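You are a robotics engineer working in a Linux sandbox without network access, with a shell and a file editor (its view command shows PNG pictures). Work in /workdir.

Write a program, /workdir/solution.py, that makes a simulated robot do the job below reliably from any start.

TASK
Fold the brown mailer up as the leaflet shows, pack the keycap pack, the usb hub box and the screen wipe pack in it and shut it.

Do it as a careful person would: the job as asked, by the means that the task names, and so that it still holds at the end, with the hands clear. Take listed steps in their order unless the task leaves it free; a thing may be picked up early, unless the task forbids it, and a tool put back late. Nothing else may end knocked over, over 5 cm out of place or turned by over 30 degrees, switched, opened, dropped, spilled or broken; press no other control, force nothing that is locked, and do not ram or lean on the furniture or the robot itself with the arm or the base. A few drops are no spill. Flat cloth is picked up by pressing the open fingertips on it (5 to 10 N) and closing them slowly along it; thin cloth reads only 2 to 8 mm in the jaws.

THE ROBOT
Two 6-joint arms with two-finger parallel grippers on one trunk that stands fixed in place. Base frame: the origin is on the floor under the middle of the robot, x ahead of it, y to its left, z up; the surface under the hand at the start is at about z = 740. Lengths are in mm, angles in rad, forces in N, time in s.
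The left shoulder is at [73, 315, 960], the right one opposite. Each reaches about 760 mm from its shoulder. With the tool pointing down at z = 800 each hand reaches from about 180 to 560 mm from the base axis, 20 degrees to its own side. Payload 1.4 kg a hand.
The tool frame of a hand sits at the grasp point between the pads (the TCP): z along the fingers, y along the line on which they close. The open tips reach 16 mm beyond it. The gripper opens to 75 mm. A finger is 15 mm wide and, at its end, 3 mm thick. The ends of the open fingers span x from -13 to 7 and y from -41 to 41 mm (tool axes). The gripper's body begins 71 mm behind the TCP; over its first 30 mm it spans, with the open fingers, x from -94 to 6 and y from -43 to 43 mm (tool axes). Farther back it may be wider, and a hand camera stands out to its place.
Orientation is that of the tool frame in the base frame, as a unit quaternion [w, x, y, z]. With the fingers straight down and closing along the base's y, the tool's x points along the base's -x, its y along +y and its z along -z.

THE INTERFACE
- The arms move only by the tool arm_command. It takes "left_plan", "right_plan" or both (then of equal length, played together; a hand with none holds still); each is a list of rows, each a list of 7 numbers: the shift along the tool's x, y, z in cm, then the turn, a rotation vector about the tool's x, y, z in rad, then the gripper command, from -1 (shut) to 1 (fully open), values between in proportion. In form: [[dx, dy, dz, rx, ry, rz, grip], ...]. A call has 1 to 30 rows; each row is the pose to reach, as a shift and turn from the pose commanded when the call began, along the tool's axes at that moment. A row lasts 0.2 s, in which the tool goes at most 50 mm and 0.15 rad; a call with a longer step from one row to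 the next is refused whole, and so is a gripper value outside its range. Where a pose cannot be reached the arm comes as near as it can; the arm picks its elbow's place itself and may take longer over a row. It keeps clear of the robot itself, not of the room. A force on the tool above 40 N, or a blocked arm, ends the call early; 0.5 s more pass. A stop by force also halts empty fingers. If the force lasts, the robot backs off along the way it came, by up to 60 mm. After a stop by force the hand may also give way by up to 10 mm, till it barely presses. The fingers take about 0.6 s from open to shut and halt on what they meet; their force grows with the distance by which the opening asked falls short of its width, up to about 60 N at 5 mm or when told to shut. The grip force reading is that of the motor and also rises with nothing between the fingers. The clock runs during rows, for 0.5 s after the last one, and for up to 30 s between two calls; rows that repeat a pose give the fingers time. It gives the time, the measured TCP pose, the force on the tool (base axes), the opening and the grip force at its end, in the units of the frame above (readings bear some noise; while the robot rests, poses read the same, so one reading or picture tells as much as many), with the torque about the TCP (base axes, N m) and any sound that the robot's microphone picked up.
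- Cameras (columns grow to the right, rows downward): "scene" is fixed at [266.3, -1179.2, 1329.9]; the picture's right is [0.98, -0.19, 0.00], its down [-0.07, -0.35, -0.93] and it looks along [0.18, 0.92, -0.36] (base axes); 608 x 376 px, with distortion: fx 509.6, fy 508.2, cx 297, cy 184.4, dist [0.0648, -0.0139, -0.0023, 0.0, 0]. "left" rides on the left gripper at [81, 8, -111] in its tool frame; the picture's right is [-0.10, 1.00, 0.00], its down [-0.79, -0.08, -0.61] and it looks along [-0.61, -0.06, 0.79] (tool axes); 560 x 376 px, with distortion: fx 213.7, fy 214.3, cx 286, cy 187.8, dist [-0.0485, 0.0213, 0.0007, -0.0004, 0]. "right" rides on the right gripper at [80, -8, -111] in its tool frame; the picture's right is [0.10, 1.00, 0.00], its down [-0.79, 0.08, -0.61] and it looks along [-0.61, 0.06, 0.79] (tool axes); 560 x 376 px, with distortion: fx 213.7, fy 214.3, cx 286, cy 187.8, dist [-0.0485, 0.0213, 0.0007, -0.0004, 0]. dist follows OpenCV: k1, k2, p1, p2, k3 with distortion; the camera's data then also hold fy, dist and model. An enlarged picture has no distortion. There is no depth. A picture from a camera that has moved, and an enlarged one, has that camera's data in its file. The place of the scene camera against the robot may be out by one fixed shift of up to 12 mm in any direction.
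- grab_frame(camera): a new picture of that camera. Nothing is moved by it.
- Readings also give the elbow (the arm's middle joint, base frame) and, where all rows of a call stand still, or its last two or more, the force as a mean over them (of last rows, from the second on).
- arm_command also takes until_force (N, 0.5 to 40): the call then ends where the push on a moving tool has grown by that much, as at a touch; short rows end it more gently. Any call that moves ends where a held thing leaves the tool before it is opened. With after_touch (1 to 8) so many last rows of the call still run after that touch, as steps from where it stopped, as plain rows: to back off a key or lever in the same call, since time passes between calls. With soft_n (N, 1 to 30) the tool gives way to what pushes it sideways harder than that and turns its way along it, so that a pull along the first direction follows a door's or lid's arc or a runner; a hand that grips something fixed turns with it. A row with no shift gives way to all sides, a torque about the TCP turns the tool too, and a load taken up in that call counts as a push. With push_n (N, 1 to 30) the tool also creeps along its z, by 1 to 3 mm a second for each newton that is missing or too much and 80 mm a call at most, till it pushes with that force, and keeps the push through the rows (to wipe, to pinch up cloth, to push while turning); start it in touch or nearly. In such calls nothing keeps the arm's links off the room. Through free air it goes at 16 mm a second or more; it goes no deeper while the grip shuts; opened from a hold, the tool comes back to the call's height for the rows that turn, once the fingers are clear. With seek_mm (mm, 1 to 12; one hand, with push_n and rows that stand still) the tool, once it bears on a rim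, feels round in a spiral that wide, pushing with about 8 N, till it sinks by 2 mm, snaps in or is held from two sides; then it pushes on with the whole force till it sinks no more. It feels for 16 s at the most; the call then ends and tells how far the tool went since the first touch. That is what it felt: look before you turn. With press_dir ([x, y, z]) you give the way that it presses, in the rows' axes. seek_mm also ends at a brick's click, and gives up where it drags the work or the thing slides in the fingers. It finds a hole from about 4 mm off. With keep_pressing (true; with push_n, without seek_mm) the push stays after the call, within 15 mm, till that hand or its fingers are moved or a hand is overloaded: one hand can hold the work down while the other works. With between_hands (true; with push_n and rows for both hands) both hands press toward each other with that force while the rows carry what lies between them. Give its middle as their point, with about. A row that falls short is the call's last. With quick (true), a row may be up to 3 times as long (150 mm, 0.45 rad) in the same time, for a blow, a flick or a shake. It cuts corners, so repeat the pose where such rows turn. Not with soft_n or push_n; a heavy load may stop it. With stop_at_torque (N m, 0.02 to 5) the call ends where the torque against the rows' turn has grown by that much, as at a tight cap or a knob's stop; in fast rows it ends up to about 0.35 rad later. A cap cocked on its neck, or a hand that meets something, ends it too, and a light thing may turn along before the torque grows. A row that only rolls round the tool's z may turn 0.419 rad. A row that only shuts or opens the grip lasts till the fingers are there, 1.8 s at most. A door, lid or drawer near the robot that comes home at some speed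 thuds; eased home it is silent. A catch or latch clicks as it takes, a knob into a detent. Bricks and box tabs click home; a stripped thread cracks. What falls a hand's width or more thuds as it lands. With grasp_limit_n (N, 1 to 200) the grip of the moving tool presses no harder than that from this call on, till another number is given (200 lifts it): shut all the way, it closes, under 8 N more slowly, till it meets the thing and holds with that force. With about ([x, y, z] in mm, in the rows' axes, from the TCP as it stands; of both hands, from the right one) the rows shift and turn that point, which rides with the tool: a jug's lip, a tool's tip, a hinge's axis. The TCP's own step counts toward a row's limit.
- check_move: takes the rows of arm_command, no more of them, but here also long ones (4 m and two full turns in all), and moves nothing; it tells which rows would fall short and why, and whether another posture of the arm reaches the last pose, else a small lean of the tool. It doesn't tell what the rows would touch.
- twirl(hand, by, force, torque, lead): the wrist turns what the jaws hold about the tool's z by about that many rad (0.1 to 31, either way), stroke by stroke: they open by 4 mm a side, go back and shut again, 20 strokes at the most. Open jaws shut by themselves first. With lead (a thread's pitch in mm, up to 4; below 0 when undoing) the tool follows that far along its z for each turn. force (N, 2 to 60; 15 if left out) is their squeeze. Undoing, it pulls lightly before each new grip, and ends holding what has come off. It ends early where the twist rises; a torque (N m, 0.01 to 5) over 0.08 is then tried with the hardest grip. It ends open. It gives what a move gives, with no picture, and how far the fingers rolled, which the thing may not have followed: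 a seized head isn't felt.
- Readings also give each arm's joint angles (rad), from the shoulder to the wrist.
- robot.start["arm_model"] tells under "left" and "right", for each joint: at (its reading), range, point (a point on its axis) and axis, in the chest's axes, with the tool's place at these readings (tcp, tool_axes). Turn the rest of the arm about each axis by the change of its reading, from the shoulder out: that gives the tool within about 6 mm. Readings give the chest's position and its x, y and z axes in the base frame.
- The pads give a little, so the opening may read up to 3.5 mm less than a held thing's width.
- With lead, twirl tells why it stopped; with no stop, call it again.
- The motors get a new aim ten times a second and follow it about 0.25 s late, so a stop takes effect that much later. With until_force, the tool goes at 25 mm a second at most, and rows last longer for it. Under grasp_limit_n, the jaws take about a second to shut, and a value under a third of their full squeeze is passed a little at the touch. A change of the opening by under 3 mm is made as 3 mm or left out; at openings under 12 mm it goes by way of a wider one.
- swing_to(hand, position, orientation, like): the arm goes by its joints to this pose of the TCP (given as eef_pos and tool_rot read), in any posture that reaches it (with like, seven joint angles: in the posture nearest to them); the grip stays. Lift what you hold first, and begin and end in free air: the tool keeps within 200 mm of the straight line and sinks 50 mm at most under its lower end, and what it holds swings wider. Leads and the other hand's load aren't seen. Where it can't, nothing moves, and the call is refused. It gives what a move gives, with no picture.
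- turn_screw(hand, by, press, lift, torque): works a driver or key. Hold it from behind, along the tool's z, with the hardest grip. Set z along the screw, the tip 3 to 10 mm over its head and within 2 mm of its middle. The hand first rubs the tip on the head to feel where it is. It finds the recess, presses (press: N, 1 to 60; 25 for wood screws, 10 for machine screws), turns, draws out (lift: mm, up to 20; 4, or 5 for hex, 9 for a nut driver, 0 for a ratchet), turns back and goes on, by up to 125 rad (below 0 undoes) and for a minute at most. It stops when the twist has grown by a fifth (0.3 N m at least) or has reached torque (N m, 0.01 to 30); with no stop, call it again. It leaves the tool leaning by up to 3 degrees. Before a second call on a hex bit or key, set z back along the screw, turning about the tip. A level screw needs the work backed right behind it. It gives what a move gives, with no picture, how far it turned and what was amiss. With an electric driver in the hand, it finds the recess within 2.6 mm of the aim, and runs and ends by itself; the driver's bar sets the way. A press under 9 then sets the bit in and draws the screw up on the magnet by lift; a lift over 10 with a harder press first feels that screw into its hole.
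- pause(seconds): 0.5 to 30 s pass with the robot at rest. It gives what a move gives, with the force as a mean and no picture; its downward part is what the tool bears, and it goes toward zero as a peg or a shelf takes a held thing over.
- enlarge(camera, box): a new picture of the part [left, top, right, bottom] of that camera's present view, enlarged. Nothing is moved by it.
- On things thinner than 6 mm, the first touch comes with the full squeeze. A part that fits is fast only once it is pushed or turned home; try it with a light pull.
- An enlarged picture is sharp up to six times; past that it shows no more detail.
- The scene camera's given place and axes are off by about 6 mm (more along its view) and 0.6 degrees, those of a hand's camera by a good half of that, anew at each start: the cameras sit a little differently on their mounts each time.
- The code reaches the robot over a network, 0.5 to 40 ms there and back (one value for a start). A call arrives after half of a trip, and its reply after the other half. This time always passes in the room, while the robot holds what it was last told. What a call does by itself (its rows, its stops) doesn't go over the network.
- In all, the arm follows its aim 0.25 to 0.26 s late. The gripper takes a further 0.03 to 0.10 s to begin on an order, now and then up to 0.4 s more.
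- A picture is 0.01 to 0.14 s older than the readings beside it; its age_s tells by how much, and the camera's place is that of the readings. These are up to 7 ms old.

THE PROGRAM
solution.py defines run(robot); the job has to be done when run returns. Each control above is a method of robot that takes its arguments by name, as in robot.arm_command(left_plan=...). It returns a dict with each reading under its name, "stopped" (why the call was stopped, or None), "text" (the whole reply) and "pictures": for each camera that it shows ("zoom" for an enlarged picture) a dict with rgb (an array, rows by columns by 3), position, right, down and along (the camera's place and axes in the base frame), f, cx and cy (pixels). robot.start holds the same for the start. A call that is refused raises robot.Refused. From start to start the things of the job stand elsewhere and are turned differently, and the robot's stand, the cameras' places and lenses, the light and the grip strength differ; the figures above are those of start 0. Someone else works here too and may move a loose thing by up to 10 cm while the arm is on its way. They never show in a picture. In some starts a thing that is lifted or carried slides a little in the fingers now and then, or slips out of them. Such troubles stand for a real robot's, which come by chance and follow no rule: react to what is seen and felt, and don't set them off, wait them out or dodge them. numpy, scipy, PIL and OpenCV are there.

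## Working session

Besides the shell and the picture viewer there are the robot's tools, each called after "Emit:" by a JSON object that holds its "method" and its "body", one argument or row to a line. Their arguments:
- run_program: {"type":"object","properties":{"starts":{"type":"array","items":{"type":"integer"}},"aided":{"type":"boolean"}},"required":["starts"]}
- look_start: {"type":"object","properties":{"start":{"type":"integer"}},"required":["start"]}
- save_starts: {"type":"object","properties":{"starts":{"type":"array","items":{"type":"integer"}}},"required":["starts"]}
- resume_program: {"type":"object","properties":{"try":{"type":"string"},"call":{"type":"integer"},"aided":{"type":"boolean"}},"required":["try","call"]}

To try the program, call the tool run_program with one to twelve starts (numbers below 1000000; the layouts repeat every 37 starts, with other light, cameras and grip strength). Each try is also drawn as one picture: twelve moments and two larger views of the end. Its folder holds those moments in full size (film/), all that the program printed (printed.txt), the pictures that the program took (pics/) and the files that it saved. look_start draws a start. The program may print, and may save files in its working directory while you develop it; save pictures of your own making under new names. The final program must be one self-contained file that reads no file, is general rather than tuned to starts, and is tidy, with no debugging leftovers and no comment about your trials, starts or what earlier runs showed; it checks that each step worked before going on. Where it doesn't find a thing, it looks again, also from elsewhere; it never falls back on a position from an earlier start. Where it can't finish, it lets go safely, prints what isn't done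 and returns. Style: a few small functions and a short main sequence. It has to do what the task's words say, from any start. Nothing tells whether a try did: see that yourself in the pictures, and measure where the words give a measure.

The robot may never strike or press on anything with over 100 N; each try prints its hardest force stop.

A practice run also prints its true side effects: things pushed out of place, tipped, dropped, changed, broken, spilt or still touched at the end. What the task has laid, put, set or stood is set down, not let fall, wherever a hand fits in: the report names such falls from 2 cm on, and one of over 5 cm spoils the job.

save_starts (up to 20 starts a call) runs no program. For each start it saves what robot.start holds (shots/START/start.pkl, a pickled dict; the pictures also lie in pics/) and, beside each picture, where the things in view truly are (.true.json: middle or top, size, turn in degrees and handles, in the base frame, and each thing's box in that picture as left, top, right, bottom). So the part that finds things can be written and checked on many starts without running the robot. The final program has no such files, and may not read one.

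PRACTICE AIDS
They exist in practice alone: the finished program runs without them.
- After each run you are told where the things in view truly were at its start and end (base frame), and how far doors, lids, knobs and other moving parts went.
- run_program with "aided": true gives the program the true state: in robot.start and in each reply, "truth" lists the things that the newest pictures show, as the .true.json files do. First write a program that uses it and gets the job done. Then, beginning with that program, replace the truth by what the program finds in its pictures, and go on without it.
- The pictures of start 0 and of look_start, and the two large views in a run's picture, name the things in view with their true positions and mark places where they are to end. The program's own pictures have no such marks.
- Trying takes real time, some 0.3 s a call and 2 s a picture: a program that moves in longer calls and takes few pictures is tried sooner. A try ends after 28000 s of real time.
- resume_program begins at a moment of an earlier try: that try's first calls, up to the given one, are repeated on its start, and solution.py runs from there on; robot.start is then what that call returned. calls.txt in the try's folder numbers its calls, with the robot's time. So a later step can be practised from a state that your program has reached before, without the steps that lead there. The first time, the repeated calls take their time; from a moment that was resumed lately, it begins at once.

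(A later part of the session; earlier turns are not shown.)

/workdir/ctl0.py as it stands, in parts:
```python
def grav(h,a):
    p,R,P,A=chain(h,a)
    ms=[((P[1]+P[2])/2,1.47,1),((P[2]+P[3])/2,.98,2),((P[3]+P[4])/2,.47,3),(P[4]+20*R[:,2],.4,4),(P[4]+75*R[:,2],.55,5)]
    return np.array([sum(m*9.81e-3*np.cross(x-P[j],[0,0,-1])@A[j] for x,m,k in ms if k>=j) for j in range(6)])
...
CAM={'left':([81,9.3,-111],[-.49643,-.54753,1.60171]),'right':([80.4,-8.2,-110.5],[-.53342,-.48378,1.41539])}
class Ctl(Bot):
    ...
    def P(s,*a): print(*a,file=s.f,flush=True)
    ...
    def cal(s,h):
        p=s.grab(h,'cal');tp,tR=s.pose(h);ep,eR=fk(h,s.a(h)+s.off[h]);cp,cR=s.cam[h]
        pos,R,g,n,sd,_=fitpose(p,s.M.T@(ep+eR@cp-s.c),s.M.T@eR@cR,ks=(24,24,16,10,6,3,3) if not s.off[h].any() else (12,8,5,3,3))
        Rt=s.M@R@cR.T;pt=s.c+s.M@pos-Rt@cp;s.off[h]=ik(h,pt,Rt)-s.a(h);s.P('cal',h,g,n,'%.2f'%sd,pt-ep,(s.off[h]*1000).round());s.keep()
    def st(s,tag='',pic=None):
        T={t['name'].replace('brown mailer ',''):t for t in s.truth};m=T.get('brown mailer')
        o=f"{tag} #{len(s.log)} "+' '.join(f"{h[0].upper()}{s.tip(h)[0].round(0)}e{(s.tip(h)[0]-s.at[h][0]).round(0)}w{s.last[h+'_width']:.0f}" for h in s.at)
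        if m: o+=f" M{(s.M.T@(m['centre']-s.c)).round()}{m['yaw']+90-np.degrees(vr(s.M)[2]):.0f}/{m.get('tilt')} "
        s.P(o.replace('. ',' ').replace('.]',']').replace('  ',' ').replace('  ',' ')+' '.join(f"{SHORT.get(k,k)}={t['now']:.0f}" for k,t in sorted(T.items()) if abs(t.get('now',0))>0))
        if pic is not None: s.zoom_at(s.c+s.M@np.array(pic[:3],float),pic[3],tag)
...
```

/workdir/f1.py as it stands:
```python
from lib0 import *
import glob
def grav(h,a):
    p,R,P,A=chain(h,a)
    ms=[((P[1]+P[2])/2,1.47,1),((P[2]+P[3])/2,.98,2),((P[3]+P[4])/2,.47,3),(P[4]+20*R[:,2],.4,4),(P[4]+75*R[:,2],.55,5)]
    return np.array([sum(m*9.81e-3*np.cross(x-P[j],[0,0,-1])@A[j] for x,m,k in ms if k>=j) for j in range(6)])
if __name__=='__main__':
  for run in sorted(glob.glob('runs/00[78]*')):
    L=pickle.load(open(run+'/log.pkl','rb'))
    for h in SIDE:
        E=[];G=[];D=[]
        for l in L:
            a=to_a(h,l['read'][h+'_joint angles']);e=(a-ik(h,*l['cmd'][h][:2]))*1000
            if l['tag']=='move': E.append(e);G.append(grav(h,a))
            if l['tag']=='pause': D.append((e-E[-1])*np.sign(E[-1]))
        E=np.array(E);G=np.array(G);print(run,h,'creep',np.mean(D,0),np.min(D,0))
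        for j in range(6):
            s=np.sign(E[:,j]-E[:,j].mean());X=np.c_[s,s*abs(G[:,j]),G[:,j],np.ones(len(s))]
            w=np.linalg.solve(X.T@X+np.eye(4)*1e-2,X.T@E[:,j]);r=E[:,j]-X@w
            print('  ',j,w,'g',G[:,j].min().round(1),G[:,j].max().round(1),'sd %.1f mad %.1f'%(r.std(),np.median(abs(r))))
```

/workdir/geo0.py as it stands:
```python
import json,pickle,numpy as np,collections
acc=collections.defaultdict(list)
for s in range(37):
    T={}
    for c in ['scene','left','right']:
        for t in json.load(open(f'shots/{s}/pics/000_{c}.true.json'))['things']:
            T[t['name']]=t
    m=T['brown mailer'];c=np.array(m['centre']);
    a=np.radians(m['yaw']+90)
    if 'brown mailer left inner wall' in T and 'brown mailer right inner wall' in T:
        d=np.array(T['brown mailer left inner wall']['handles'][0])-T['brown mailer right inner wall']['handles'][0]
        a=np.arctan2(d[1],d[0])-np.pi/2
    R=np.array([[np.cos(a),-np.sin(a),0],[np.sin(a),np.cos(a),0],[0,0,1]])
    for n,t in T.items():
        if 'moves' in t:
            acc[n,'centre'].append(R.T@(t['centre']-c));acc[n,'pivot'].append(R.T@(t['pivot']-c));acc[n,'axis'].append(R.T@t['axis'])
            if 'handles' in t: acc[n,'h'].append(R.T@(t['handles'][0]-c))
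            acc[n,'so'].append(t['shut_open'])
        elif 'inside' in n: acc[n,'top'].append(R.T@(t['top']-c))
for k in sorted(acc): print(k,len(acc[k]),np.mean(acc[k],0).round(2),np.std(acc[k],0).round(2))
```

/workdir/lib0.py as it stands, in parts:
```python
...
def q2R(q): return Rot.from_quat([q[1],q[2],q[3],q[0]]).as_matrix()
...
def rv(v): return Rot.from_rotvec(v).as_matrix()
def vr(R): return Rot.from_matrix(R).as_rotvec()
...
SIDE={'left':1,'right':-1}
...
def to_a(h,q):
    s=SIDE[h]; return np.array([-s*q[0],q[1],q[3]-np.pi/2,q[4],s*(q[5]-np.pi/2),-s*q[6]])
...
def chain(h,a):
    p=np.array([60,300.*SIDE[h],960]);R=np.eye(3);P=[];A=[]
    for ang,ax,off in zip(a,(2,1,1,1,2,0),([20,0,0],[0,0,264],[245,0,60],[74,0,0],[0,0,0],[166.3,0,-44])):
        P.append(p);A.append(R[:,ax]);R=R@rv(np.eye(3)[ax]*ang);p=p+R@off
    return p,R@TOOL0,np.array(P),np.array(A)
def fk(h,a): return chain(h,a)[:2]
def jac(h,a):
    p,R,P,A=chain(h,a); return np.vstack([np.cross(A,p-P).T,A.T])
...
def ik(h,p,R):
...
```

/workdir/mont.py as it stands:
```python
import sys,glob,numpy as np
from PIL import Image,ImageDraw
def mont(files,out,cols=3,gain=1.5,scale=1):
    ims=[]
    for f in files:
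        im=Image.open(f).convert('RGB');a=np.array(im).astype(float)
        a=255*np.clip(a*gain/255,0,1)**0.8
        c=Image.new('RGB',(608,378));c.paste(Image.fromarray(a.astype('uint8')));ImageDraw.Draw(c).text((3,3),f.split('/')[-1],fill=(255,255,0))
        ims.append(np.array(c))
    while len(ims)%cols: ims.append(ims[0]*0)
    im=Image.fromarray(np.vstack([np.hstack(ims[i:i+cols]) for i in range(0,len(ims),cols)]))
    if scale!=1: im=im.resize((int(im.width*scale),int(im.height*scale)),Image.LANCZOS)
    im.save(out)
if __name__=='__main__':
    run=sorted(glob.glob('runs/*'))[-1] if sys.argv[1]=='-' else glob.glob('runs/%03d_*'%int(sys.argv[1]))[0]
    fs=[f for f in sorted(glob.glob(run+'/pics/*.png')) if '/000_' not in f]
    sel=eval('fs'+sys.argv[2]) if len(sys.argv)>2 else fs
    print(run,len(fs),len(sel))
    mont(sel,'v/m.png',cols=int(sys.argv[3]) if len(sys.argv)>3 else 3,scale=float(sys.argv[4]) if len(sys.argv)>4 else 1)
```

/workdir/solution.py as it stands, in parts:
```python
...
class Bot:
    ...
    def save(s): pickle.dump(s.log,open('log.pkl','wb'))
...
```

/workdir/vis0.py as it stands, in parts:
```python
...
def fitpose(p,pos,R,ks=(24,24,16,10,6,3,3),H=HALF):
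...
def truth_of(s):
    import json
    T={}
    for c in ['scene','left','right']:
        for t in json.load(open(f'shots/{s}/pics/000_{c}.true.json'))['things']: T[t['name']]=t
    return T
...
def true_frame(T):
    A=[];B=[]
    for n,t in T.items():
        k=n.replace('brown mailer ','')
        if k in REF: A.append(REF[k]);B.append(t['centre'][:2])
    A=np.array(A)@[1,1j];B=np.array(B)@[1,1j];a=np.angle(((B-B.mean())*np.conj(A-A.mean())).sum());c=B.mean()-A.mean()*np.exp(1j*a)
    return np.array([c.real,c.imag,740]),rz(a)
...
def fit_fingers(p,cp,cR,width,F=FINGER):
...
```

```bash
cd /workdir && cat > c1.py <<'E'
from vis0 import *
exec(open('ctl0.py').read().split('class Ctl')[0])
out={}
for s in(14,36,2):
    L=pickle.load(open(f'runs/016_start{s}/log.pkl','rb'));st=pickle.load(open(f'shots/{s}/start.pkl','rb'));c,M=true_frame(truth_of(s))
    for h in SIDE:
        cp,cR=fit_fingers(st['pictures'][h],np.array(CAM[h][0]),rv(CAM[h][1]),75.1)[:2];offs=[];rows=[];prev=None
        V=[(st,st['pictures'][h],None)]+[(l['read'],l['pics'][h],l['cmd'][h]) for l in L if l['tag']=='cal' and h in l['pics']]
        for rd,p,cmd in V:
            a=to_a(h,rd[h+'_joint angles']);a2=ik(h,np.array(rd[h+'_eef_pos']),q2R(rd[h+'_tool_rot']))
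            off=np.median(offs,0) if offs else np.zeros(6);ep,eR=fk(h,a+off)
            pos,R,g,n,sd,E=fitpose(p,M.T@(ep+eR@cp-c),M.T@eR@cR,ks=(24,24,16,10,6,3,3) if not offs else (16,10,6,3,3))
            Rt=M@R@cR.T;pt=c+M@pos-Rt@cp;o=ik(h,pt,Rt)-a
            if g>150: offs.append(o)
            rows.append(dict(a=a,a2=a2,pt=pt,Rt=Rt,g=g,n=n,sd=sd,E=E,o=o,cmd=None if cmd is None else ik(h,cmd[0],cmd[1]),cam=(cp,cR),pic={k:v for k,v in p.items() if k!='rgb'},chest=(rd['chest position'],rd['chest axes']),frame=(c,M)))
            if s==14 and h=='left': print(a,(o*1000).round(),g,n,'%.2f'%sd)
        out[s,h]=rows;print(s,h,np.median(offs,0)*1000,np.std(offs,0)*1000,len(offs))
pickle.dump(out,open('v/cal.pkl','wb'))
E
python3 c1.py
```

```text
[ 0.64  0.1   0.02  1.46 -0.01  0.63] [-21.  10. -11.  18.  14. -29.] 340 341 0.25
[-0.63  0.22  0.27  0.79 -0.21  1.11] [ -6.  13. -17.  25.  34. -18.] 298 301 0.22
[-0.93  0.72 -0.1   1.07  0.55 -0.89] [  5.  22. -34.  24.  31.  -1.] 334 334 0.25
[-0.12  0.31  0.36  0.56  0.13  1.55] [-24.  11. -15.  26.  35. -38.] 117 119 0.26
[-0.98  0.35  0.56  0.11  0.45 -1.48] [ 12.  12. -11.  18.  19.  18.] 358 364 0.28
[-0.3   0.35  0.46  0.53  0.    1.59] [-19.  12. -18.  23.  33. -31.] 223 224 0.26
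[-0.77  0.27  0.68 -0.15  0.06 -0.74] [  4.  18. -20.  32.  25.   9.] 309 310 0.24
[-0.29  0.67 -0.09  0.84  0.28  0.29] [-13.  17. -31.  28.  25. -29.] 235 239 0.23
[-0.28  0.36  0.33  0.53 -0.72  0.21] [-14.  15. -25.  27.  44. -16.] 350 352 0.27
[-0.76  0.43  0.46  0.32 -0.45 -0.58] [  8.  20. -31.  44.  28.  11.] 302 302 0.27
[-0.73  0.86 -0.21  1.36  0.12 -1.25] [ -1.  25. -44.  27.  30.  -6.] 204 205 0.28
[-1.16  0.64 -0.08  0.98  0.68  0.73] [  2.  19. -12.  14.  28. -11.] 357 357 0.22
[-0.5   0.45  0.28  0.23 -0.21 -0.53] [-10.  17. -28.  40.  45.  -0.] 278 280 0.26
[-0.3   0.73 -0.19  1.36 -0.59  0.89] [-11.  19. -36.  19.  30. -25.] 379 388 0.29
[-0.67  0.24  0.66  0.48  0.53  0.13] [ -1.  22. -25.  28.  21.  -3.] 332 334 0.29
[-0.43  0.26  0.42  0.41 -0.28 -0.69] [ -3.  16. -17.  24.  37.   4.] 335 337 0.26
[-0.62  0.55  0.07  0.86  0.46 -0.68] [ -3.  20. -32.  28.  23. -16.] 234 236 0.24
[-0.5  -0.1   0.95  0.1  -0.29 -0.23] [ -5.  23. -22.  32.  39. -12.] 450 459 0.28
[-0.59  0.49  0.02  1.07 -0.72  0.31] [ -1.  21. -29.  15.  39. -16.] 186 187 0.22
[ 0.03  0.35  0.21  1.02 -0.18  0.18] [-15.  18. -27.  29.  20. -19.] 414 417 0.26
[-0.6   0.95 -0.68  1.22  0.09 -1.05] [ -3.  26. -47.  34.  25.   1.] 288 288 0.29
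[-0.29  0.47  0.18  1.06 -0.32 -1.37] [ -8.  19. -24.  28.  37.  -7.] 204 206 0.25
[-0.57  0.15  0.56  0.49  0.24  1.44] [ -8.  16. -16.  22.  27. -21.] 287 287 0.22
[-0.35  0.04  0.86  0.43 -0.15  0.94] [-15.  19. -20.  24.  38.  -9.] 315 318 0.27
[-0.14  0.11  0.95 -0.3   0.08  1.83] [ -7.  14.  -6.  16.   5. -32.] 110 111 0.28
[-0.69  0.07  0.79  0.06  0.22 -0.71] [  7.  18. -14.  14.  22.   9.] 391 396 0.28
[-0.06  0.    0.61  0.54 -0.18  1.79] [-22.   9.  -7.  11.  34. -39.] 358 358 0.22
[-0.67 -0.14  0.71  0.55  0.02 -1.72] [  7.  18. -11.  16.  24.   2.] 346 347 0.23
[-0.51  0.3   0.49  0.95 -0.   -1.21] [ -2.  19. -28.  16.  35. -15.] 206 207 0.23
[-0.24 -0.1   0.92  0.51 -0.27  1.33] [-21.  15. -12.  11.  32. -33.] 388 392 0.27
[-0.52  0.41  0.52  0.34 -0.6  -1.22] [  6.  19. -29.  40.  33.  10.] 258 258 0.26
[-0.97  0.7  -0.27  1.11  0.74 -1.42] [  4.  12. -13.   9.  25.   2.] 331 331 0.24
[-0.02  0.3   0.83  0.1  -0.08  1.87] [-25.   6. -11.  25.  35. -35.] 189 194 0.24
[-0.4   0.44  0.67 -0.1  -0.33  1.75] [ -8.   5. -13.  29.  34. -10.] 289 296 0.37
[-0.82  0.8  -0.23  1.    0.84  0.65] [ -3.  24. -30.  15.  24.  -4.] 229 229 0.25
[-0.79  0.23  0.47  0.39 -0.09 -1.17] [ -0.  20. -19.  29.  37.  10.] 444 447 0.25
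[-0.32  0.49  0.11  1.27 -0.02  0.55] [-16.  25. -44.  31.  26. -27.] 89 91 0.25
14 left [ -3.03  17.98 -20.93  24.32  30.94  -9.6 ] [ 9.55  4.95  9.72  8.59  7.15 14.72] 34
14 right [ 13.33 -40.32  39.95 -56.52  10.1  -23.05] [ 9.08 10.7  12.95 13.4   8.45 17.91] 36
36 left [ -3.29  27.14 -30.4   38.92  42.05 -15.92] [10.06  4.22 11.58 10.23  5.04 11.34] 35
36 right [ 12.36 -36.21  39.22 -47.48 -15.48  46.65] [ 8.12  8.97 10.17 11.84  6.7   9.1 ] 35
2 left [  9.44  12.16 -11.1   16.75   2.75 -25.23] [ 7.92  4.36  8.97 10.05  5.7   9.8 ] 34
2 right [-16.18 -14.74  14.15 -12.49  30.47  25.13] [ 5.02  5.15 10.91 14.08  5.6   8.6 ] 36
```

```bash
cd /workdir && cat > c2.py <<'E'
from vis0 import *
exec(open('ctl0.py').read().split('class Ctl')[0])
D=pickle.load(open('v/cal.pkl','rb'))
def skew(v): return np.cross(np.eye(3),v)
def cols(h,r):
    a=r['a2'];p,R,P,A=chain(h,a);J=jac(h,a);g=grav(h,a);C={}
    C['off']=J
    C['base_t']=np.vstack([np.eye(3),np.zeros((3,3))])*1000
    C['base_r']=np.vstack([np.cross(np.eye(3),p-P[0]).T,np.eye(3)])[:,:2]
    C['tool_t']=np.vstack([R,np.zeros((3,3))])*1000
    C['tool_r']=np.vstack([np.zeros((3,3)),R])[:,:2]
    C['flex']=(J*g)[:,1:5]
    C['scale']=J*a
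    C['sq']=J*a*a
    C['sin2']=np.hstack([J*np.sin(2*a),J*np.cos(2*a)])
    C['lash']=J*np.clip((r['cmd']-a)/np.array([7.7,30,18,25,18,15])*1000,-1,1)
    C['gsign']=(J*np.tanh(g/.05))[:,3:5]
    C['len']=np.array([np.r_[(P[i+1]-P[i])/np.linalg.norm(P[i+1]-P[i]),0,0,0] for i in(0,1,2,3)]).T*1000
    return C,np.r_[r['pt']-p,vr(r['Rt']@R.T)]
W=np.r_[1,1,1,200,200,200.]
def fit(keys,show=False):
    o=[]
    for (s,h),rows in D.items():
        Z=[cols(h,r) for r in rows if r['g']>190 and r['cmd'] is not None]
        A=np.vstack([np.hstack([C[k] for k in keys])*W[:,None] for C,y in Z]);y=np.concatenate([y*W for C,y in Z])
        x=np.linalg.solve(A.T@A+np.eye(A.shape[1])*100,A.T@y);e=(y-A@x).reshape(-1,6);k=np.sqrt(len(y)/(len(y)-len(x)))
        o.append([e[:,:3].std()*k,e[:,3:].std()*5*k])
        if show:
            i=0;print(s,h,np.array(o[-1]))
            for k in keys: n=Z[0][0][k].shape[1];print('    ',k,(x[i:i+n]*1000).round(1));i+=n
    return np.mean(o,0)
if __name__=='__main__':
    base=['off','base_t'];rest=['base_r','tool_t','tool_r','flex','scale','sq','sin2','lash','gsign','len'];print(fit(base))
    for _ in range(6):
        sc={k:fit(base+[k]) for k in rest};k=min(sc,key=lambda k:sc[k][0]**2+(sc[k][1]/5)**2);print(k,sc[k],{j:round(float(v[0]),2) for j,v in sc.items()});base.append(k);rest.remove(k)
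    fit(base[:7],True)
E
python3 c2.py
```

```text
[1.63 5.68]
sin2 [1.32 5.17] {'base_r': 1.45, 'tool_t': 1.25, 'tool_r': 1.61, 'flex': 1.36, 'scale': 1.34, 'sq': 1.48, 'sin2': 1.32, 'lash': 1.48, 'gsign': 1.5, 'len': 1.38}
tool_t [0.95 5.06] {'base_r': 1.18, 'tool_t': 0.95, 'tool_r': 1.31, 'flex': 1.27, 'scale': 1.28, 'sq': 1.29, 'lash': 1.23, 'gsign': 1.28, 'len': 1.28}
base_r [0.76 4.02] {'base_r': 0.76, 'tool_r': 0.92, 'flex': 0.93, 'scale': 0.93, 'sq': 0.94, 'lash': 0.82, 'gsign': 0.93, 'len': 0.92}
lash [0.56 3.01] {'tool_r': 0.75, 'flex': 0.73, 'scale': 0.74, 'sq': 0.75, 'lash': 0.56, 'gsign': 0.74, 'len': 0.73}
tool_r [0.55 2.52] {'tool_r': 0.55, 'flex': 0.53, 'scale': 0.54, 'sq': 0.55, 'gsign': 0.54, 'len': 0.52}
len [0.51 2.39] {'flex': 0.53, 'scale': 0.53, 'sq': 0.54, 'gsign': 0.53, 'len': 0.51}
14 left [0.58 3.1 ]
     off [ -2.5   2.1  10.4  22.5  20.6 -12.6]
     base_t [ 6.2 -3.3 -4.8]
     sin2 [ 1.8 -0.1 -5.9  0.3 -3.7 -2.4 -2.5 -0.4  0.3  9.9  3.9  0.9]
     tool_t [-1.7  0.1 -1.8]
     base_r [ -1.7 -17. ]
     lash [-3.2 -2.1 -0.6 -4.7 -5.  -7.1]
     tool_r [-1.8 -0.5]
14 right [0.55 2.96]
     off [ -5.6  -8.5   7.1 -41.1  20.2 -34.1]
     base_t [-9.7  1.2 -3.1]
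     sin2 [ 0.5  3.3 -4.6 -0.7 -5.1 -1.5  2.7  0.2  0.6  5.2 -3.8 -0.3]
     tool_t [-1.8  0.4 -1.7]
     base_r [ 0.1 -9.1]
     lash [-3.1 -0.5 -0.1 -4.7 -4.2 -5.5]
     tool_r [ 2.1 -3.7]
36 left [0.49 2.08]
     off [-10.4   4.    7.7  34.8  35.6 -25.9]
     base_t [ 8.8 -1.4 -4.5]
     sin2 [-0.2  2.3 -6.1  2.  -2.6 -0.  -3.3  2.  -0.1  9.4 -1.3 -0. ]
     tool_t [-2.   0.  -1.6]
     base_r [  0.3 -19.1]
     lash [-2.5 -2.4 -0.8 -1.3 -1.2 -2.2]
     tool_r [-1.6 -2.3]
36 right [0.56 1.97]
     off [  1.3   8.2   5.8 -39.8  -3.2  39.8]
     base_t [-8.9 -1.2 -1.8]
     sin2 [ 0.2  2.  -3.8  2.3 -3.5 -0.1  3.4  0.4  1.8  6.2 -0.1  0.2]
     tool_t [-2.   0.3 -1.3]
     base_r [  1.2 -21.3]
     lash [-3.  -0.8 -0.  -1.3 -1.8 -0.9]
     tool_r [ 2.  -2.7]
2 left [0.59 2.22]
     off [  5.    8.6   5.8  24.2 -13.4 -34.3]
     base_t [ 5.2  0.4 -5.6]
     sin2 [ 1.  -0.4 -5.4  1.2 -4.2  0.5 -3.3 -3.   0.8  9.2  1.4 -0. ]
     tool_t [-2.  -0.1 -1.4]
     base_r [  4.2 -23.4]
     lash [-3.2 -2.1 -0.7 -1.9 -1.4 -2.1]
     tool_r [-0.3 -2.8]
2 right [0.54 2.76]
     off [ -8.2 -10.7  11.8 -10.4  38.1  33.4]
     base_t [-0.1 -3.6 -3.2]
     sin2 [-0.9  4.2 -4.4  2.1 -2.9 -1.4  3.3  0.9  2.2  7.6 -1.4 -0.8]
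     tool_t [-1.7  0.  -2.6]
     base_r [-2.2 -7.4]
     lash [-3.1 -0.9  0.  -2.  -1.7 -2.5]
     tool_r [ 4.5 -3.3]
```

```bash
cd /workdir && cat > c3.py <<'E'
from c2 import *
import sys
def cols2(h,r):
    C,y=cols(h,r);a=r['a2'];J=jac(h,a);p,R,P,A=chain(h,a)
    C['sin1']=np.hstack([J*np.sin(a),J*(np.cos(a)-1)])
    C['twist']=np.array([np.r_[np.cross(n,p-P[i+1]),n] for i in range(5) for n in [np.cross(A[i],A[i+1]) if i not in(1,2) else (P[i+1]-P[i])/np.linalg.norm(P[i+1]-P[i])]]).T
    return C,y
def ard(keys,show=True):
    S=[]
    for (s,h),rows in D.items():
        Z=[cols2(h,r) for r in rows if r['g']>190 and r['cmd'] is not None]
        S.append((np.vstack([np.hstack([C[k] for k in keys])*W[:,None] for C,y in Z])/1000,np.concatenate([y*W for C,y in Z])))
    n=S[0][0].shape[1];m=len(S);A=np.zeros((sum(len(y) for _,y in S),n*(m+1)));i=0
    for j,(a,y) in enumerate(S): A[i:i+len(y),:n]=a;A[i:i+len(y),n*(j+1):n*(j+2)]=a;i+=len(y)
    y=np.concatenate([y for _,y in S]);v0=np.full(n,100.);v=np.full(n,100.);s2=.3;H=A.T@A;b=A.T@y
    for it in range(150):
        V=np.r_[v0,np.tile(v,m)];Cv=np.linalg.inv(H/s2+np.diag(1/V));x=Cv@b/s2;g=(1-np.diag(Cv)/V).reshape(m+1,n);X=x.reshape(m+1,n)
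        v0=X[0]**2/(g[0]+1e-9)+1e-5;v=(X[1:]**2).sum(0)/(g[1:].sum(0)+1e-9)+1e-5;s2=((y-A@x)**2).sum()/(len(y)-g.sum())
    print('res',s2**.5,(y-A@x).reshape(-1,6).std(0));i=0
    for k in keys:
        q=Z[0][0][k].shape[1];print(' ',k,X[0,i:i+q].round(1),'sd',(v[i:i+q]**.5).round(1));i+=q
    print(X[1:,:9].round(1))
ard(['off','base_t','base_r','tool_t','tool_r','flex','scale','sq','sin1','sin2','lash','gsign','len','twist'])
ard(['off','base_t','base_r','tool_t','tool_r','flex','scale','lash','gsign','len'])
for k,rows in D.items(): print(k,rows[0]['a'],np.std([r['a']-r['a2'] for r in rows],0)*1000,np.mean([r['a']-r['a2'] for r in rows],0)*1000)
E
python3 c3.py
```

```text
res 0.4598375669306846 [0.45 0.5  0.38 0.42 0.38 0.42]
  off [-0.   0.  -4.8  0.  12.7 -0. ] sd [ 5.4  6.3  2.8 30.5 19.7 31.1]
  base_t [ 0.  -0.8 -3.5] sd [7.6 2.2 0.9]
  base_r [  0.  -15.6] sd [1.8 6. ]
  tool_t [-1.8  0.  -1.4] sd [0.1 0.1 0.3]
  tool_r [ 0.  -2.3] sd [2.5 0.9]
  flex [ 1.9 -0.   1.4  7.1] sd [0.  0.  0.6 2.2]
  scale [-2.7 -0.   0.  -0.  -0.  -0. ] sd [0. 0. 0. 0. 0. 0.]
  sq [-4.3  0.   0.  -3.1 -0.  -0.9] sd [0.  0.  0.  0.8 2.6 0.3]
  sin1 [ -0.  -10.   -0.   -0.   -0.   -0.4   0.   -0.   -0.    0.    0.    0. ] sd [0.  0.  0.  0.  0.  0.  0.  0.  0.  0.1 1.6 0. ]
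  sin2 [ 2.4 -0.  -0.1 -0.  -0.  -0.  -2.7 -0.  -0.7  0.   0.  -1.1] sd [0.  0.9 0.  1.4 0.  0.6 0.7 0.  0.  0.  0.  0. ]
  lash [-2.8 -1.5 -0.5 -2.6 -2.2 -3. ] sd [0.  0.5 0.  1.4 1.6 2.4]
  gsign [1.3 1.6] sd [0. 0.]
  len [-2.7 -1.1 -1.  -0.9] sd [0. 0. 0. 0.]
  twist [-0.   0.  -0.3  0.   1.7] sd [0.9 1.3 0.3 0.9 1.7]
[[ -2.6  -0.3   1.3  26.3  10.6 -12.5   7.5  -3.2  -0.6]
 [ -2.5  -7.2  -3.3 -37.2   4.8 -33.2  -8.7   2.7   0.3]
 [ -8.7   4.4  -0.5  39.9  22.2 -25.1  10.6  -1.6  -0.8]
 [  4.5   5.4  -1.8 -34.1 -14.7  41.   -7.4   0.6   1.1]
 [  5.8   6.5  -0.7  25.7 -24.1 -33.5   6.7   0.3  -0.9]
 [ -4.5  -7.5   3.6  -8.3  24.6  33.4   1.   -2.1   0.7]]
res 0.4838990093067608 [0.49 0.53 0.39 0.45 0.39 0.47]
  off [-2.3 -0.  -6.9 -0.  12.3 -0. ] sd [ 6.   5.9  2.7 29.5 20.  31.1]
  base_t [ 0.  -0.9 -2.7] sd [7.5 2.  0.8]
  base_r [  0.  -15.5] sd [1.8 6.1]
  tool_t [-1.8  0.  -1.4] sd [0.1 0.1 0.4]
  tool_r [ 0.  -2.1] sd [2.5 0.8]
  flex [1.5 0.  6.4 6.7] sd [0.  0.1 1.5 1.8]
  scale [-1.3 -0.   6.7  3.2 -0.  -0.6] sd [0.  1.3 0.  0.5 0.  0. ]
  lash [-3.  -1.6 -0.5 -2.7 -2.2 -2.8] sd [0.  0.5 0.  1.4 1.7 2.7]
  gsign [1.7 1.7] sd [0. 0.]
  len [-0.  -2.5 -2.7 -0.8] sd [0. 0. 0. 0.]
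[[ -3.4  -0.6   1.2  19.7  10.7 -12.7   7.   -2.7  -0.4]
 [ -1.7  -7.6  -3.5 -42.1   5.7 -34.7  -9.2   2.5   0.1]
 [-10.    4.6   0.1  34.   22.7 -25.6  10.2  -1.3  -0.6]
 [  5.7   4.8  -2.  -37.4 -15.3  39.5  -7.8   0.4   1. ]
 [  4.6   5.1   0.3  19.3 -24.2 -33.9   6.4   0.5  -0.8]
 [ -4.5  -7.1   2.9  -9.8  24.8  32.7   0.6  -2.3   0.5]]
(14, 'left') [ 0.64  0.1   0.02  1.46 -0.01  0.63] [0.8  1.   1.21 1.23 1.14 0.95] [-0.04  0.02 -0.22  0.45  0.01  0.1 ]
(14, 'right') [ 0.58  0.33 -0.01  1.24 -0.01  0.56] [0.85 0.93 1.42 1.44 1.12 0.98] [ 0.05 -0.49  0.29 -0.4  -0.03  0.16]
(36, 'left') [-0.26  0.2   0.15  1.2   0.02 -0.25] [0.81 1.06 1.52 1.69 1.19 1.21] [ 0.08 -0.25  0.05  0.01 -0.05  0.02]
(36, 'right') [ 0.63  0.41 -0.12  1.27  0.02  0.61] [0.81 0.93 1.48 1.55 0.89 1.18] [ 0.01 -0.27  0.48 -0.4   0.37 -0.02]
(2, 'left') [-0.72  0.19 -0.05  1.42 -0.   -0.71] [0.78 1.08 1.3  1.36 1.22 0.8 ] [ 0.06  0.12 -0.31  0.27 -0.34 -0.26]
(2, 'right') [0.45 0.12 0.12 1.32 0.02 0.44] [0.7  1.04 1.3  1.75 1.   1.19] [ 0.29  0.03 -0.1   0.14 -0.31 -0.26]
```

```bash
cd /workdir && cat > c4.py <<'E'
from c2 import *
PRI={'off':([-2,0,-7,0,12,0],[8,8,4,35,30,35]),'base_t':([0,-1,-2.7],[9,6,2]),'base_r':([0,-15.5],[3,7]),'tool_t':([-1.8,0,-1.4],[.3,.3,.5]),'tool_r':([0,-2],[2.5,1]),
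 'flex':([1.5,0,6.4,6.7],[.3,.3,1.5,1.8]),'scale':([-1.3,0,6.7,3.2,0,-.6],[1,1.3,1,1,1,1]),'lash':([-3,-1.6,-.5,-2.7,-2.2,-2.8],[.2,.5,.2,1.4,1.7,2.7]),'gsign':([1.7,1.7],[.1,.1]),'len':([0,-2.5,-2.7,-.8],[.01]*4)}
mu=np.concatenate([v[0] for v in PRI.values()]);sd=np.concatenate([v[1] for v in PRI.values()]);rng=np.random.default_rng(0)
S=[]
for (s,h),rows in D.items():
    Z=[cols(h,r) for r in rows if r['g']>190 and r['cmd'] is not None]
    S.append((np.array([np.hstack([C[k] for k in PRI])*W[:,None] for C,y in Z])/1000,np.array([y*W for C,y in Z])))
for k in(1,2,4,6,8,12,20):
    E=[]
    for A,y in S:
        for t in range(20):
            i=rng.permutation(len(y));a=np.vstack(A[i[:k]]);x=mu+np.linalg.solve(a.T@a/.25+np.diag(sd**-2.),a.T@(y[i[:k]].ravel()-a@mu)/.25);E.append(y[i[k:]]-A[i[k:]]@x)
    print(k,np.vstack(E).std(0),np.percentile(np.linalg.norm(np.vstack(E)[:,:3],axis=1),[50,90,99]))
E
python3 c4.py
```

```text
1 [1.01 1.14 0.99 1.11 1.18 1.  ] [1.55 2.68 3.77]
2 [0.83 0.89 0.76 0.89 0.77 0.83] [1.18 2.18 3.13]
4 [0.72 0.73 0.62 0.7  0.62 0.62] [0.99 1.78 2.7 ]
6 [0.65 0.69 0.56 0.62 0.56 0.58] [0.91 1.64 2.43]
8 [0.64 0.66 0.51 0.58 0.52 0.55] [0.89 1.54 2.32]
12 [0.62 0.65 0.49 0.56 0.49 0.54] [0.85 1.51 2.27]
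20 [0.59 0.62 0.44 0.54 0.46 0.52] [0.78 1.45 2.19]
```

```bash
cd /workdir && mkdir -p old src && mv e[1-9].py e1[01].py f1.py g[1-5].py k[01].py geo0.py old/
cat > src/core.py <<'E'
"""Folds a roll-end mailer, packs three things in it and shuts it."""
import cv2
import numpy as np
from scipy.ndimage import map_coordinates
from scipy.optimize import least_squares
from scipy.spatial.transform import Rotation

TABLE = 740.0
CARD = 3.0
LEFT, RIGHT = 1, -1


class Trouble(Exception):
    """A step could not be done."""


# ---------------------------------------------------------------- geometry

def sin(degrees):
    return np.sin(np.radians(degrees))


def cos(degrees):
    return np.cos(np.radians(degrees))


def rotation(vector):
    return cv2.Rodrigues(np.array(vector, float))[0]


def rotvec(matrix):
    return Rotation.from_matrix(matrix).as_rotvec()


def about_z(degrees):
    return rotation([0, 0, np.radians(degrees)])


def unit(v):
    return v / np.linalg.norm(v, axis=-1, keepdims=True)


# -------------------------------------------------------------------- arms

LINKS = np.array([[20, 0, 0], [0, 0, 264], [245, 0, 60], [74, 0, 0], [0, 0, 0], [166.3, 0, -44]])
JOINT_AXES = (2, 1, 1, 1, 2, 0)
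LOWER = np.array([-2.58, -1.535, -1.535, -1.535, -1.535, -2.059])
UPPER = np.array([2.58, 2.059, 1.483, 1.535, 1.535, 2.059])
FLANGE = np.array([[0, 0, 1.0], [0, 1, 0], [-1, 0, 0]])
STIFFNESS = np.array([80, 80, 80, 7, 7, 7.0])  # N m / rad
FRICTION = np.array([7.7, 11.5, 18, 21, 18, 15]) / 1000  # rad by which a joint trails its command
LOAD_FRICTION = np.array([0, 2, 0, 7, 0, 0]) / 1000  # and for each N m that it bears
SAG = np.array([0, 4, 1, 1, 0, 0]) / 1000
TIP = 16.0
# Mean and spread (mm, mrad) of the terms by which a hand differs from its readings, as in error_terms.
ERROR_PRIOR = np.array([
    (-2, 8), (0, 8), (-7, 4), (0, 35), (12, 30), (0, 35),  # joint zeros
    (-3, .2), (-1.6, .5), (-.5, .2), (-2.7, 1.4), (-2.2, 1.7), (-2.8, 2.7),  # backlash
    (-1.3, 1), (0, 1.3), (6.7, 1), (3.2, 1), (0, 1), (-.6, 1),  # joint scales
    (1.5, .3), (0, .3), (6.4, 1.5), (6.7, 1.8), (1.7, .1), (1.7, .1),  # bending and play under weight
    (0, 9), (-1, 6), (-2.7, 2), (0, 3), (-15.5, 7),  # seat of the shoulder
    (-1.8, .3), (0, .3), (-1.4, .5), (0, 2.5), (-2, 1),  # seat of the hand
    (-2.5, .1), (-2.7, .1), (-.8, .1)])  # link lengths


def chain(side, q):
    """The tool's place and axes, and each joint's place and axis."""
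    p, R, points, axes = np.array([60, 300.0 * side, 960]), np.eye(3), [], []
    for angle, axis, link in zip(q, JOINT_AXES, LINKS):
        points.append(p)
        axes.append(R[:, axis])
        R = R @ rotation(np.eye(3)[axis] * angle)
        p = p + R @ link
    return p, R @ FLANGE, np.array(points), np.array(axes)


def solve_joints(side, p, R):
    """Joint angles for a tool pose; the arm is left stretched where it cannot reach."""
    wrist = p - 166.3 * R[:, 2] - 44 * R[:, 0] - [60, 300 * side, 960]
    pan = np.arctan2(wrist[1], wrist[0])
    M = rotation([0, 0, -pan]) @ R @ FLANGE.T
    pitch = np.pi / 2 - np.arctan2(M[0, 0], -M[2, 0])
    r, z = np.hypot(*wrist[:2]) - 20 - 74 * np.cos(pitch), wrist[2] + 74 * np.sin(pitch)
    upper, fore = np.linalg.norm(LINKS[1:3], axis=1)
    span = np.clip(np.hypot(r, z), 20, upper + fore - .1)
    shoulder = np.arctan2(r, z) - np.arccos((upper ** 2 + span ** 2 - fore ** 2) / (2 * upper * span))
    elbow = np.arctan2(245, -60) - np.arccos((upper ** 2 + fore ** 2 - span ** 2) / (2 * upper * fore))
    return np.array([pan, shoulder, elbow, pitch - shoulder - elbow,
                     np.arcsin(np.clip(M[1, 0], -1, 1)), np.arctan2(-M[1, 2], M[1, 1])])


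def joint_room(q):
    """How far the posture is from a joint's limit or a stretched elbow."""
    return min((q - LOWER).min(), (UPPER - q).min(), q[2] + 1.1)


def statics(side, q):
    """The tool's Jacobian, and the torque of the arm's own weight at each joint."""
    p, R, P, axes = chain(side, q)
    centres = [*(P[1:4] + P[2:5]) / 2, P[4] + 20 * R[:, 2], P[4] + 75 * R[:, 2]]
    weight = np.zeros(6)
    for n, (centre, mass) in enumerate(zip(centres, (1.47, .98, .47, .4, .55)), 2):
        arm = centre - P[:n]
        weight[:n] += mass * 9.81e-3 * (arm[:, 0] * axes[:n, 1] - arm[:, 1] * axes[:n, 0])
    return np.vstack([np.cross(axes, p - P).T, axes.T]), weight


def error_terms(side, q, drive):
    """Shift and turn of the true hand for one unit of each term of ERROR_PRIOR."""
    p, R, P, _ = chain(side, q)
    J, weight = statics(side, q)
    J, one, none = J / 1000, np.eye(3), np.zeros((3, 3))
    return np.hstack([
        J, J * drive, J * q, (J * weight)[:, 1:5], (J * np.tanh(weight / .05))[:, 3:5],
        np.vstack([one, none]), np.vstack([np.cross(one, p - P[0]).T, one])[:, :2] / 1000,
        np.vstack([R, none]), np.vstack([none, R])[:, :2] / 1000,
        np.vstack([unit(P[2:5] - P[1:4]).T, none])])


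class Aim:
    """Where a hand is to be: the middle of its fingertips, its axes, its opening and its push."""

    def __init__(self, tip, axes, width=0.0, push=(0, 0, 0)):
        self.tip, self.axes, self.width, self.push = np.array(tip, float), axes, width, np.array(push, float)

    def but(self, shift=(0, 0, 0), width=None, push=(0, 0, 0)):
        return Aim(self.tip + shift, self.axes, self.width if width is None else width, push)

    def toward(self, other, share):
        turn = rotation(rotvec(other.axes @ self.axes.T) * share)
        return Aim(self.tip + (other.tip - self.tip) * share, turn @ self.axes,
                   self.width + (other.width - self.width) * share, self.push + (other.push - self.push) * share)

    def rows_to(self, other, step):
        turn = np.linalg.norm(rotvec(other.axes @ self.axes.T))
        return int(np.ceil(max(1, np.linalg.norm(other.tip - self.tip) / step, turn / (.1 if step < 15 else .2))))


class Arm:
    """One arm: what it was told, where it truly is, and how to command it past its friction."""

    def __init__(self, side, reading):
        self.side, self.name = side, "left" if side == LEFT else "right"
        self.terms = ERROR_PRIOR[:, 0].copy()
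        self.certainty = np.diag(ERROR_PRIOR[:, 1] ** -2.0)
        self.read(reading)
        self.restart(self.q)

    def read(self, reading):
        w, x, y, z = reading[self.name + "_tool_rot"]
        axes = Rotation.from_quat([x, y, z, w]).as_matrix()
        self.q = solve_joints(self.side, np.array(reading[self.name + "_eef_pos"]), axes)
        self.width = reading[self.name + "_width"]

    def restart(self, command):
        self.command, self.wanted, self.drive = command, self.q, np.zeros(6)
        self.aim = Aim(self.tip(), self.pose()[1], self.width)

    def present_terms(self):
        drive = np.clip((self.command - self.q) / (FRICTION + [0, .018, 0, .004, 0, 0]), -1, 1)
        return error_terms(self.side, self.q, drive)

    def pose(self):
        p, R = chain(self.side, self.q)[:2]
        error = self.present_terms() @ self.terms
        return p + error[:3], rotation(error[3:]) @ R

    def tip(self):
        p, R = self.pose()
        return p + TIP * R[:, 2]

    def learn(self, p, R):
        """Improves the error terms from a tool pose that was seen."""
        scale = np.array([2, 2, 2, 400, 400, 400])
        believed_p, believed_R = self.pose()
        terms = self.present_terms() * scale[:, None]
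        self.certainty = self.certainty + terms.T @ terms
        miss = np.r_[p - believed_p, rotvec(R @ believed_R.T)] * scale
        self.terms = self.terms + np.linalg.solve(self.certainty, terms.T @ miss)

    def joints(self, aim, drive=0):
        p = aim.tip - TIP * aim.axes[:, 2]
        q = solve_joints(self.side, p, aim.axes)
        for _ in range(2):
            error = error_terms(self.side, q, drive) @ self.terms
            q = solve_joints(self.side, p - error[:3], rotation(-error[3:]) @ aim.axes)
        return q

    def reaches(self, *aims):
        return all(joint_room(self.joints(aim)) > .08 for aim in aims)

    def advance(self, aim):
        """Takes the next aim of a path and gives the tool pose to command for it."""
        q = self.joints(aim)
        self.drive = np.clip(self.drive + (q - self.wanted) / .003, -1, 1)
        J, weight = statics(self.side, q)
        lead = FRICTION + LOAD_FRICTION * abs(weight) - self.terms[6:12] / 1000
        command = q + self.drive * lead - SAG + J[:3].T @ aim.push / 1000 / STIFFNESS
        self.aim, self.wanted, self.command = aim, q, np.clip(command, LOWER + .01, UPPER - .01)
        return chain(self.side, self.command)[:2]

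    def plan(self, aims):
        p0, R0 = chain(self.side, self.command)[:2]
        rows = []
        for aim in aims:
            p, R = self.advance(aim)
            grip = min(aim.width / 37.5 - 1, 1) if aim.width > 6 else -1
            rows.append([float(v) for v in (*R0.T @ (p - p0) / 10, *rotvec(R0.T @ R), grip)])
        return rows


class Body:
    """Both arms."""

    def __init__(self, robot):
        self.robot = robot
        self.arms = {side: Arm(side, robot.start) for side in (LEFT, RIGHT)}

    def take(self, reply):
        for arm in self.arms.values():
            arm.read(reply)
        return reply

    def wait(self, seconds):
        self.take(self.robot.pause(seconds=seconds))

    def go(self, side, *aims, step=8, **options):
        return self.go_together({side: aims}, step, **options)

    def go_together(self, ways, step=8, **options):
        """Leads the hands through their aims in straight lines, at `step` mm a row; gives the replies' text."""
        paths = {side: [self.arms[side].aim] for side in ways}
        for aims in zip(*ways.values()):
            count = max(path[-1].rows_to(aim, step) for path, aim in zip(paths.values(), aims))
            for path, aim in zip(paths.values(), aims):
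                path += [path[-1].toward(aim, k / count) for k in range(1, count + 1)]
        for side, aims in ways.items():
            if min(joint_room(self.arms[side].joints(aim)) for aim in aims) < -.03:
                raise Trouble(f"the {self.arms[side].name} arm does not reach")
        text = ""
        for first in range(1, len(next(iter(paths.values()))), 30):
            plans = {self.arms[side].name + "_plan": self.arms[side].plan(path[first:first + 30])
                     for side, path in paths.items()}
            reply = self.take(self.robot.arm_command(quick=True, **plans, **options))
            text += reply["text"]
            if reply["stopped"] or "out of reach" in reply["text"]:
                raise Trouble(reply["stopped"] or "a move fell short")
        return text
E
cat > dev.py <<'E'
# ---- development harness
import pickle, base64, traceback, time
np.set_printoptions(precision=1,suppress=True,linewidth=200)
SHORT={'front wall':'F','back wall':'B','lid':'Lid','left front ear':'lfe','right front ear':'rfe','left back ear':'lbe','right back ear':'rbe','left outer wall':'lo','right outer wall':'ro','left wall top':'lt','right wall top':'rt','left inner wall':'li','right inner wall':'ri','left lid wing':'lw','right lid wing':'rw'}
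class Spy:
    def __init__(s,r):
        s.r=r;s.start=r.start;s.Refused=r.Refused;s.n=0;s.f=open('out.txt','w');s.T={};s.fresh=set();s.log=[];s.marks={};s.tag='';s.body=None;s.last=r.start
        s.seen(r.start)
        if 'scene' in r.start.get('pictures',{}): s.scene={k:v for k,v in r.start['pictures']['scene'].items() if k!='rgb'}
    def seen(s,r):
        if r.get('truth'):
            d={t['name'].replace('brown mailer ',''):t for t in r['truth']};s.T.update(d);s.fresh=set(d)
    def P(s,*a): print(*a,file=s.f,flush=True)
    def __getattr__(s,name):
        def call(**kw):
            r=getattr(s.r,name)(**kw);s.n+=1;s.seen(r)
            if 't' in r: s.last=r
            if r.get('stopped'): s.P('STOPPED',s.n,r['stopped'])
            for l in r['text'].split('\n'):
                if any(k in l for k in('reach','sound','click','heard','thud')): s.P('   !',s.n,l[:300])
            for k,p in (r.get('pictures') or {}).items():
                if name in('grab_frame','enlarge'): s.log.append(dict(n=s.n,tag=s.tag,cam=kw['camera'],pic=p,truth={k:s.T[k] for k in s.fresh},state=s.state()))
            return r
        return call
    def state(s): return pickle.dumps({k:v for k,v in s.body.__dict__.items() if k!='robot'}) if s.body else None
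    def mark(s,name): s.marks[name]=dict(n=s.n,state=s.state(),scene=s.scene,T=s.T);s.P(f'== mark {name} call {s.n} t={s.last["t"]:.0f}')
    def zoom(s,P,half,tag=''):
        c=s.scene;d=np.array(P)-c['position'];z=d@c['along'];s.tag=tag
        x=c['cx']+c['f']*(d@c['right'])/z;y=c['cy']+c['f']*(d@c['down'])/z;h=c['f']*half/z
        s.enlarge(camera='scene',box=[int(v) for v in(max(0,x-1.6*h),max(0,y-h),min(608,x+1.6*h),min(376,y+h))]);s.tag=''
    def snap(s,cam,tag): s.tag=tag;s.grab_frame(camera=cam);s.tag=''
    def st(s,tag='',pic=None):
        b=s.body;m=b.mailer
        if pic is not None: s.zoom(m.world(pic[:3]),pic[3],tag)
        o=f"{tag} #{s.n} "+' '.join(f"{a.name[0].upper()}{m.local(a.tip()).round().astype(int)}e{(m.axes.T@(a.tip()-a.aim.tip)).round().astype(int)}w{a.width:.0f}" for a in b.arms.values())
        if 'brown mailer' in s.fresh: t=s.T['brown mailer'];o+=f" M{m.local(np.array(t['centre'])).round().astype(int)}{(t['yaw']+180-m.turn)%180-90:.0f}/{t.get('tilt')} "
        o+=' '.join(f"{SHORT.get(k,k)}={s.T[k]['now']:.0f}" for k in sorted(s.fresh) if abs(s.T[k].get('now',0))>.6)
        s.P(' '.join(o.split()).replace('[ ','['))
import sys,types
class Unp(pickle.Unpickler):
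    def find_class(s,m,n): return globals()[n] if not m.startswith(('numpy','builtins','copyreg')) and n in globals() else super().find_class(m,n)
def loads(b):
    import io;return Unp(io.BytesIO(b)).load()
_m=types.ModuleType('sol');sys.modules['sol']=_m
for _k,_v in list(globals().items()):
    if isinstance(_v,type) and _v.__module__==Spy.__module__ and _v is not Spy: setattr(_m,_k,_v);_v.__module__='sol'
def run(robot):
    global S
    S=Spy(robot)
    try:
        if 'STATE' in globals():
            d=pickle.loads(base64.b64decode(STATE));b=Job.__new__(Job);b.__dict__.update(loads(d['state']));b.robot=S;S.n=d['n'];S.scene=d['scene'];S.T={**d['T'],**S.T}
        else: b=Job(S)
        S.body=b;test(b)
    except Exception: S.P(''.join(traceback.format_exc().splitlines(True)[-14:]));S.st('fail',[0,0,80,200])
    finally: pickle.dump(dict(log=S.log,marks=S.marks),open('log.pkl','wb'))
E
cat > mk.sh <<'E'
cat src/core.py src/see.py src/job.py dev.py $1 > solution.py
if [ -n "$2" ]; then python3 -c "
import pickle,base64,glob,sys
f=glob.glob('runs/$2*/log.pkl')[0];d=pickle.load(open(f,'rb'))['marks']['$3'];print(f,d['n'],file=sys.stderr)
print('STATE=',base64.b64encode(pickle.dumps(d)))" >> solution.py; fi
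python3 -c "import ast;ast.parse(open('solution.py').read())"
E
cat > o.py <<'E'
import sys,glob,pickle,os
from mont import mont
from PIL import Image
a=sys.argv[1:];run=sorted(glob.glob('runs/*'))[-1]
if a and a[0][0]!='[': run=glob.glob(f'runs/{a.pop(0)}*')[0]
if not a or a[-1]!='q': print(open(run+'/out.txt').read())
L=pickle.load(open(run+'/log.pkl','rb'))['log'];fs=[];os.makedirs('/tmp/p',exist_ok=True);al=[]
for l in L:
    f=f"/tmp/p/{l['n']}_{l['cam']}_{l['tag']}.png";Image.fromarray(l['pic']['rgb']).save(f);al.append((l['n'],f))
    if l['tag']: fs.append(f)
if a and a[0][0]=='[': fs=eval('fs'+a[0]) if ':' in a[0] else [f for n,f in al if n in eval(a[0])]
print(run,len(fs))
if fs: mont(fs,'v/m.png',cols=2 if len(fs) in(2,4) else 3 if len(fs)<=9 else 4,scale=.75 if len(fs)<=9 else .65)
E
grep -n "cam" runs/016_start14/solution.py | head -3; python3 -c "
import pickle
st=pickle.load(open('shots/14/start.pkl','rb'));print({k:v for k,v in st['pictures']['left'].items() if k!='rgb'});print(st.keys())
L=pickle.load(open('runs/014_start14/log.pkl','rb'))
print([{k:(v if k!='rgb' else v.shape) for k,v in l['pics']['zoom'].items()} for l in L if l.get('pics')][0])"
```

```text
52:    def grab(s,c,tag=''): return s.note(s.r.grab_frame(camera=c),tag)['pictures'][c]
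53:    def zoom(s,c,box,tag=''): return s.note(s.r.enlarge(camera=c,box=[int(b) for b in box]),tag)['pictures']['zoom']
92:def camR(p): 
{'position': array([ 172.5,  484.5, 1121.4]), 'right': array([ 0.0829,  0.9965, -0.0126]), 'down': array([ 0.7911, -0.0581,  0.609 ]), 'along': array([ 0.606 , -0.0605, -0.7932]), 'f': 213.7, 'cx': 286.0, 'cy': 187.8, 'fy': 214.3, 'dist': array([-0.0485,  0.0213,  0.0007, -0.0004,  0.    ]), 'model': 'radial', 'age_s': 0.124}
dict_keys(['stopped', 'text', 't', 'left_eef_pos', 'left_tool_rot', 'left_contact_force', 'left_wrist_torque', 'left_width', 'left_finger_force', 'left_joint angles', 'left_elbow', 'right_eef_pos', 'right_tool_rot', 'right_contact_force', 'right_wrist_torque', 'right_width', 'right_finger_force', 'right_joint angles', 'right_elbow', 'chest position', 'chest axes', 'pictures', 'arm_model'])
{'position': array([-107.8, -895.4, 1162.5]), 'right': array([ 0.7633, -0.646 ,  0.    ]), 'down': array([-0.1853, -0.2189, -0.958 ]), 'along': array([ 0.6189,  0.7313, -0.2868]), 'f': 2571.1, 'cx': 807.0, 'cy': -147.8, 'age_s': 0.127, 'rgb': (378, 608, 3)}
```

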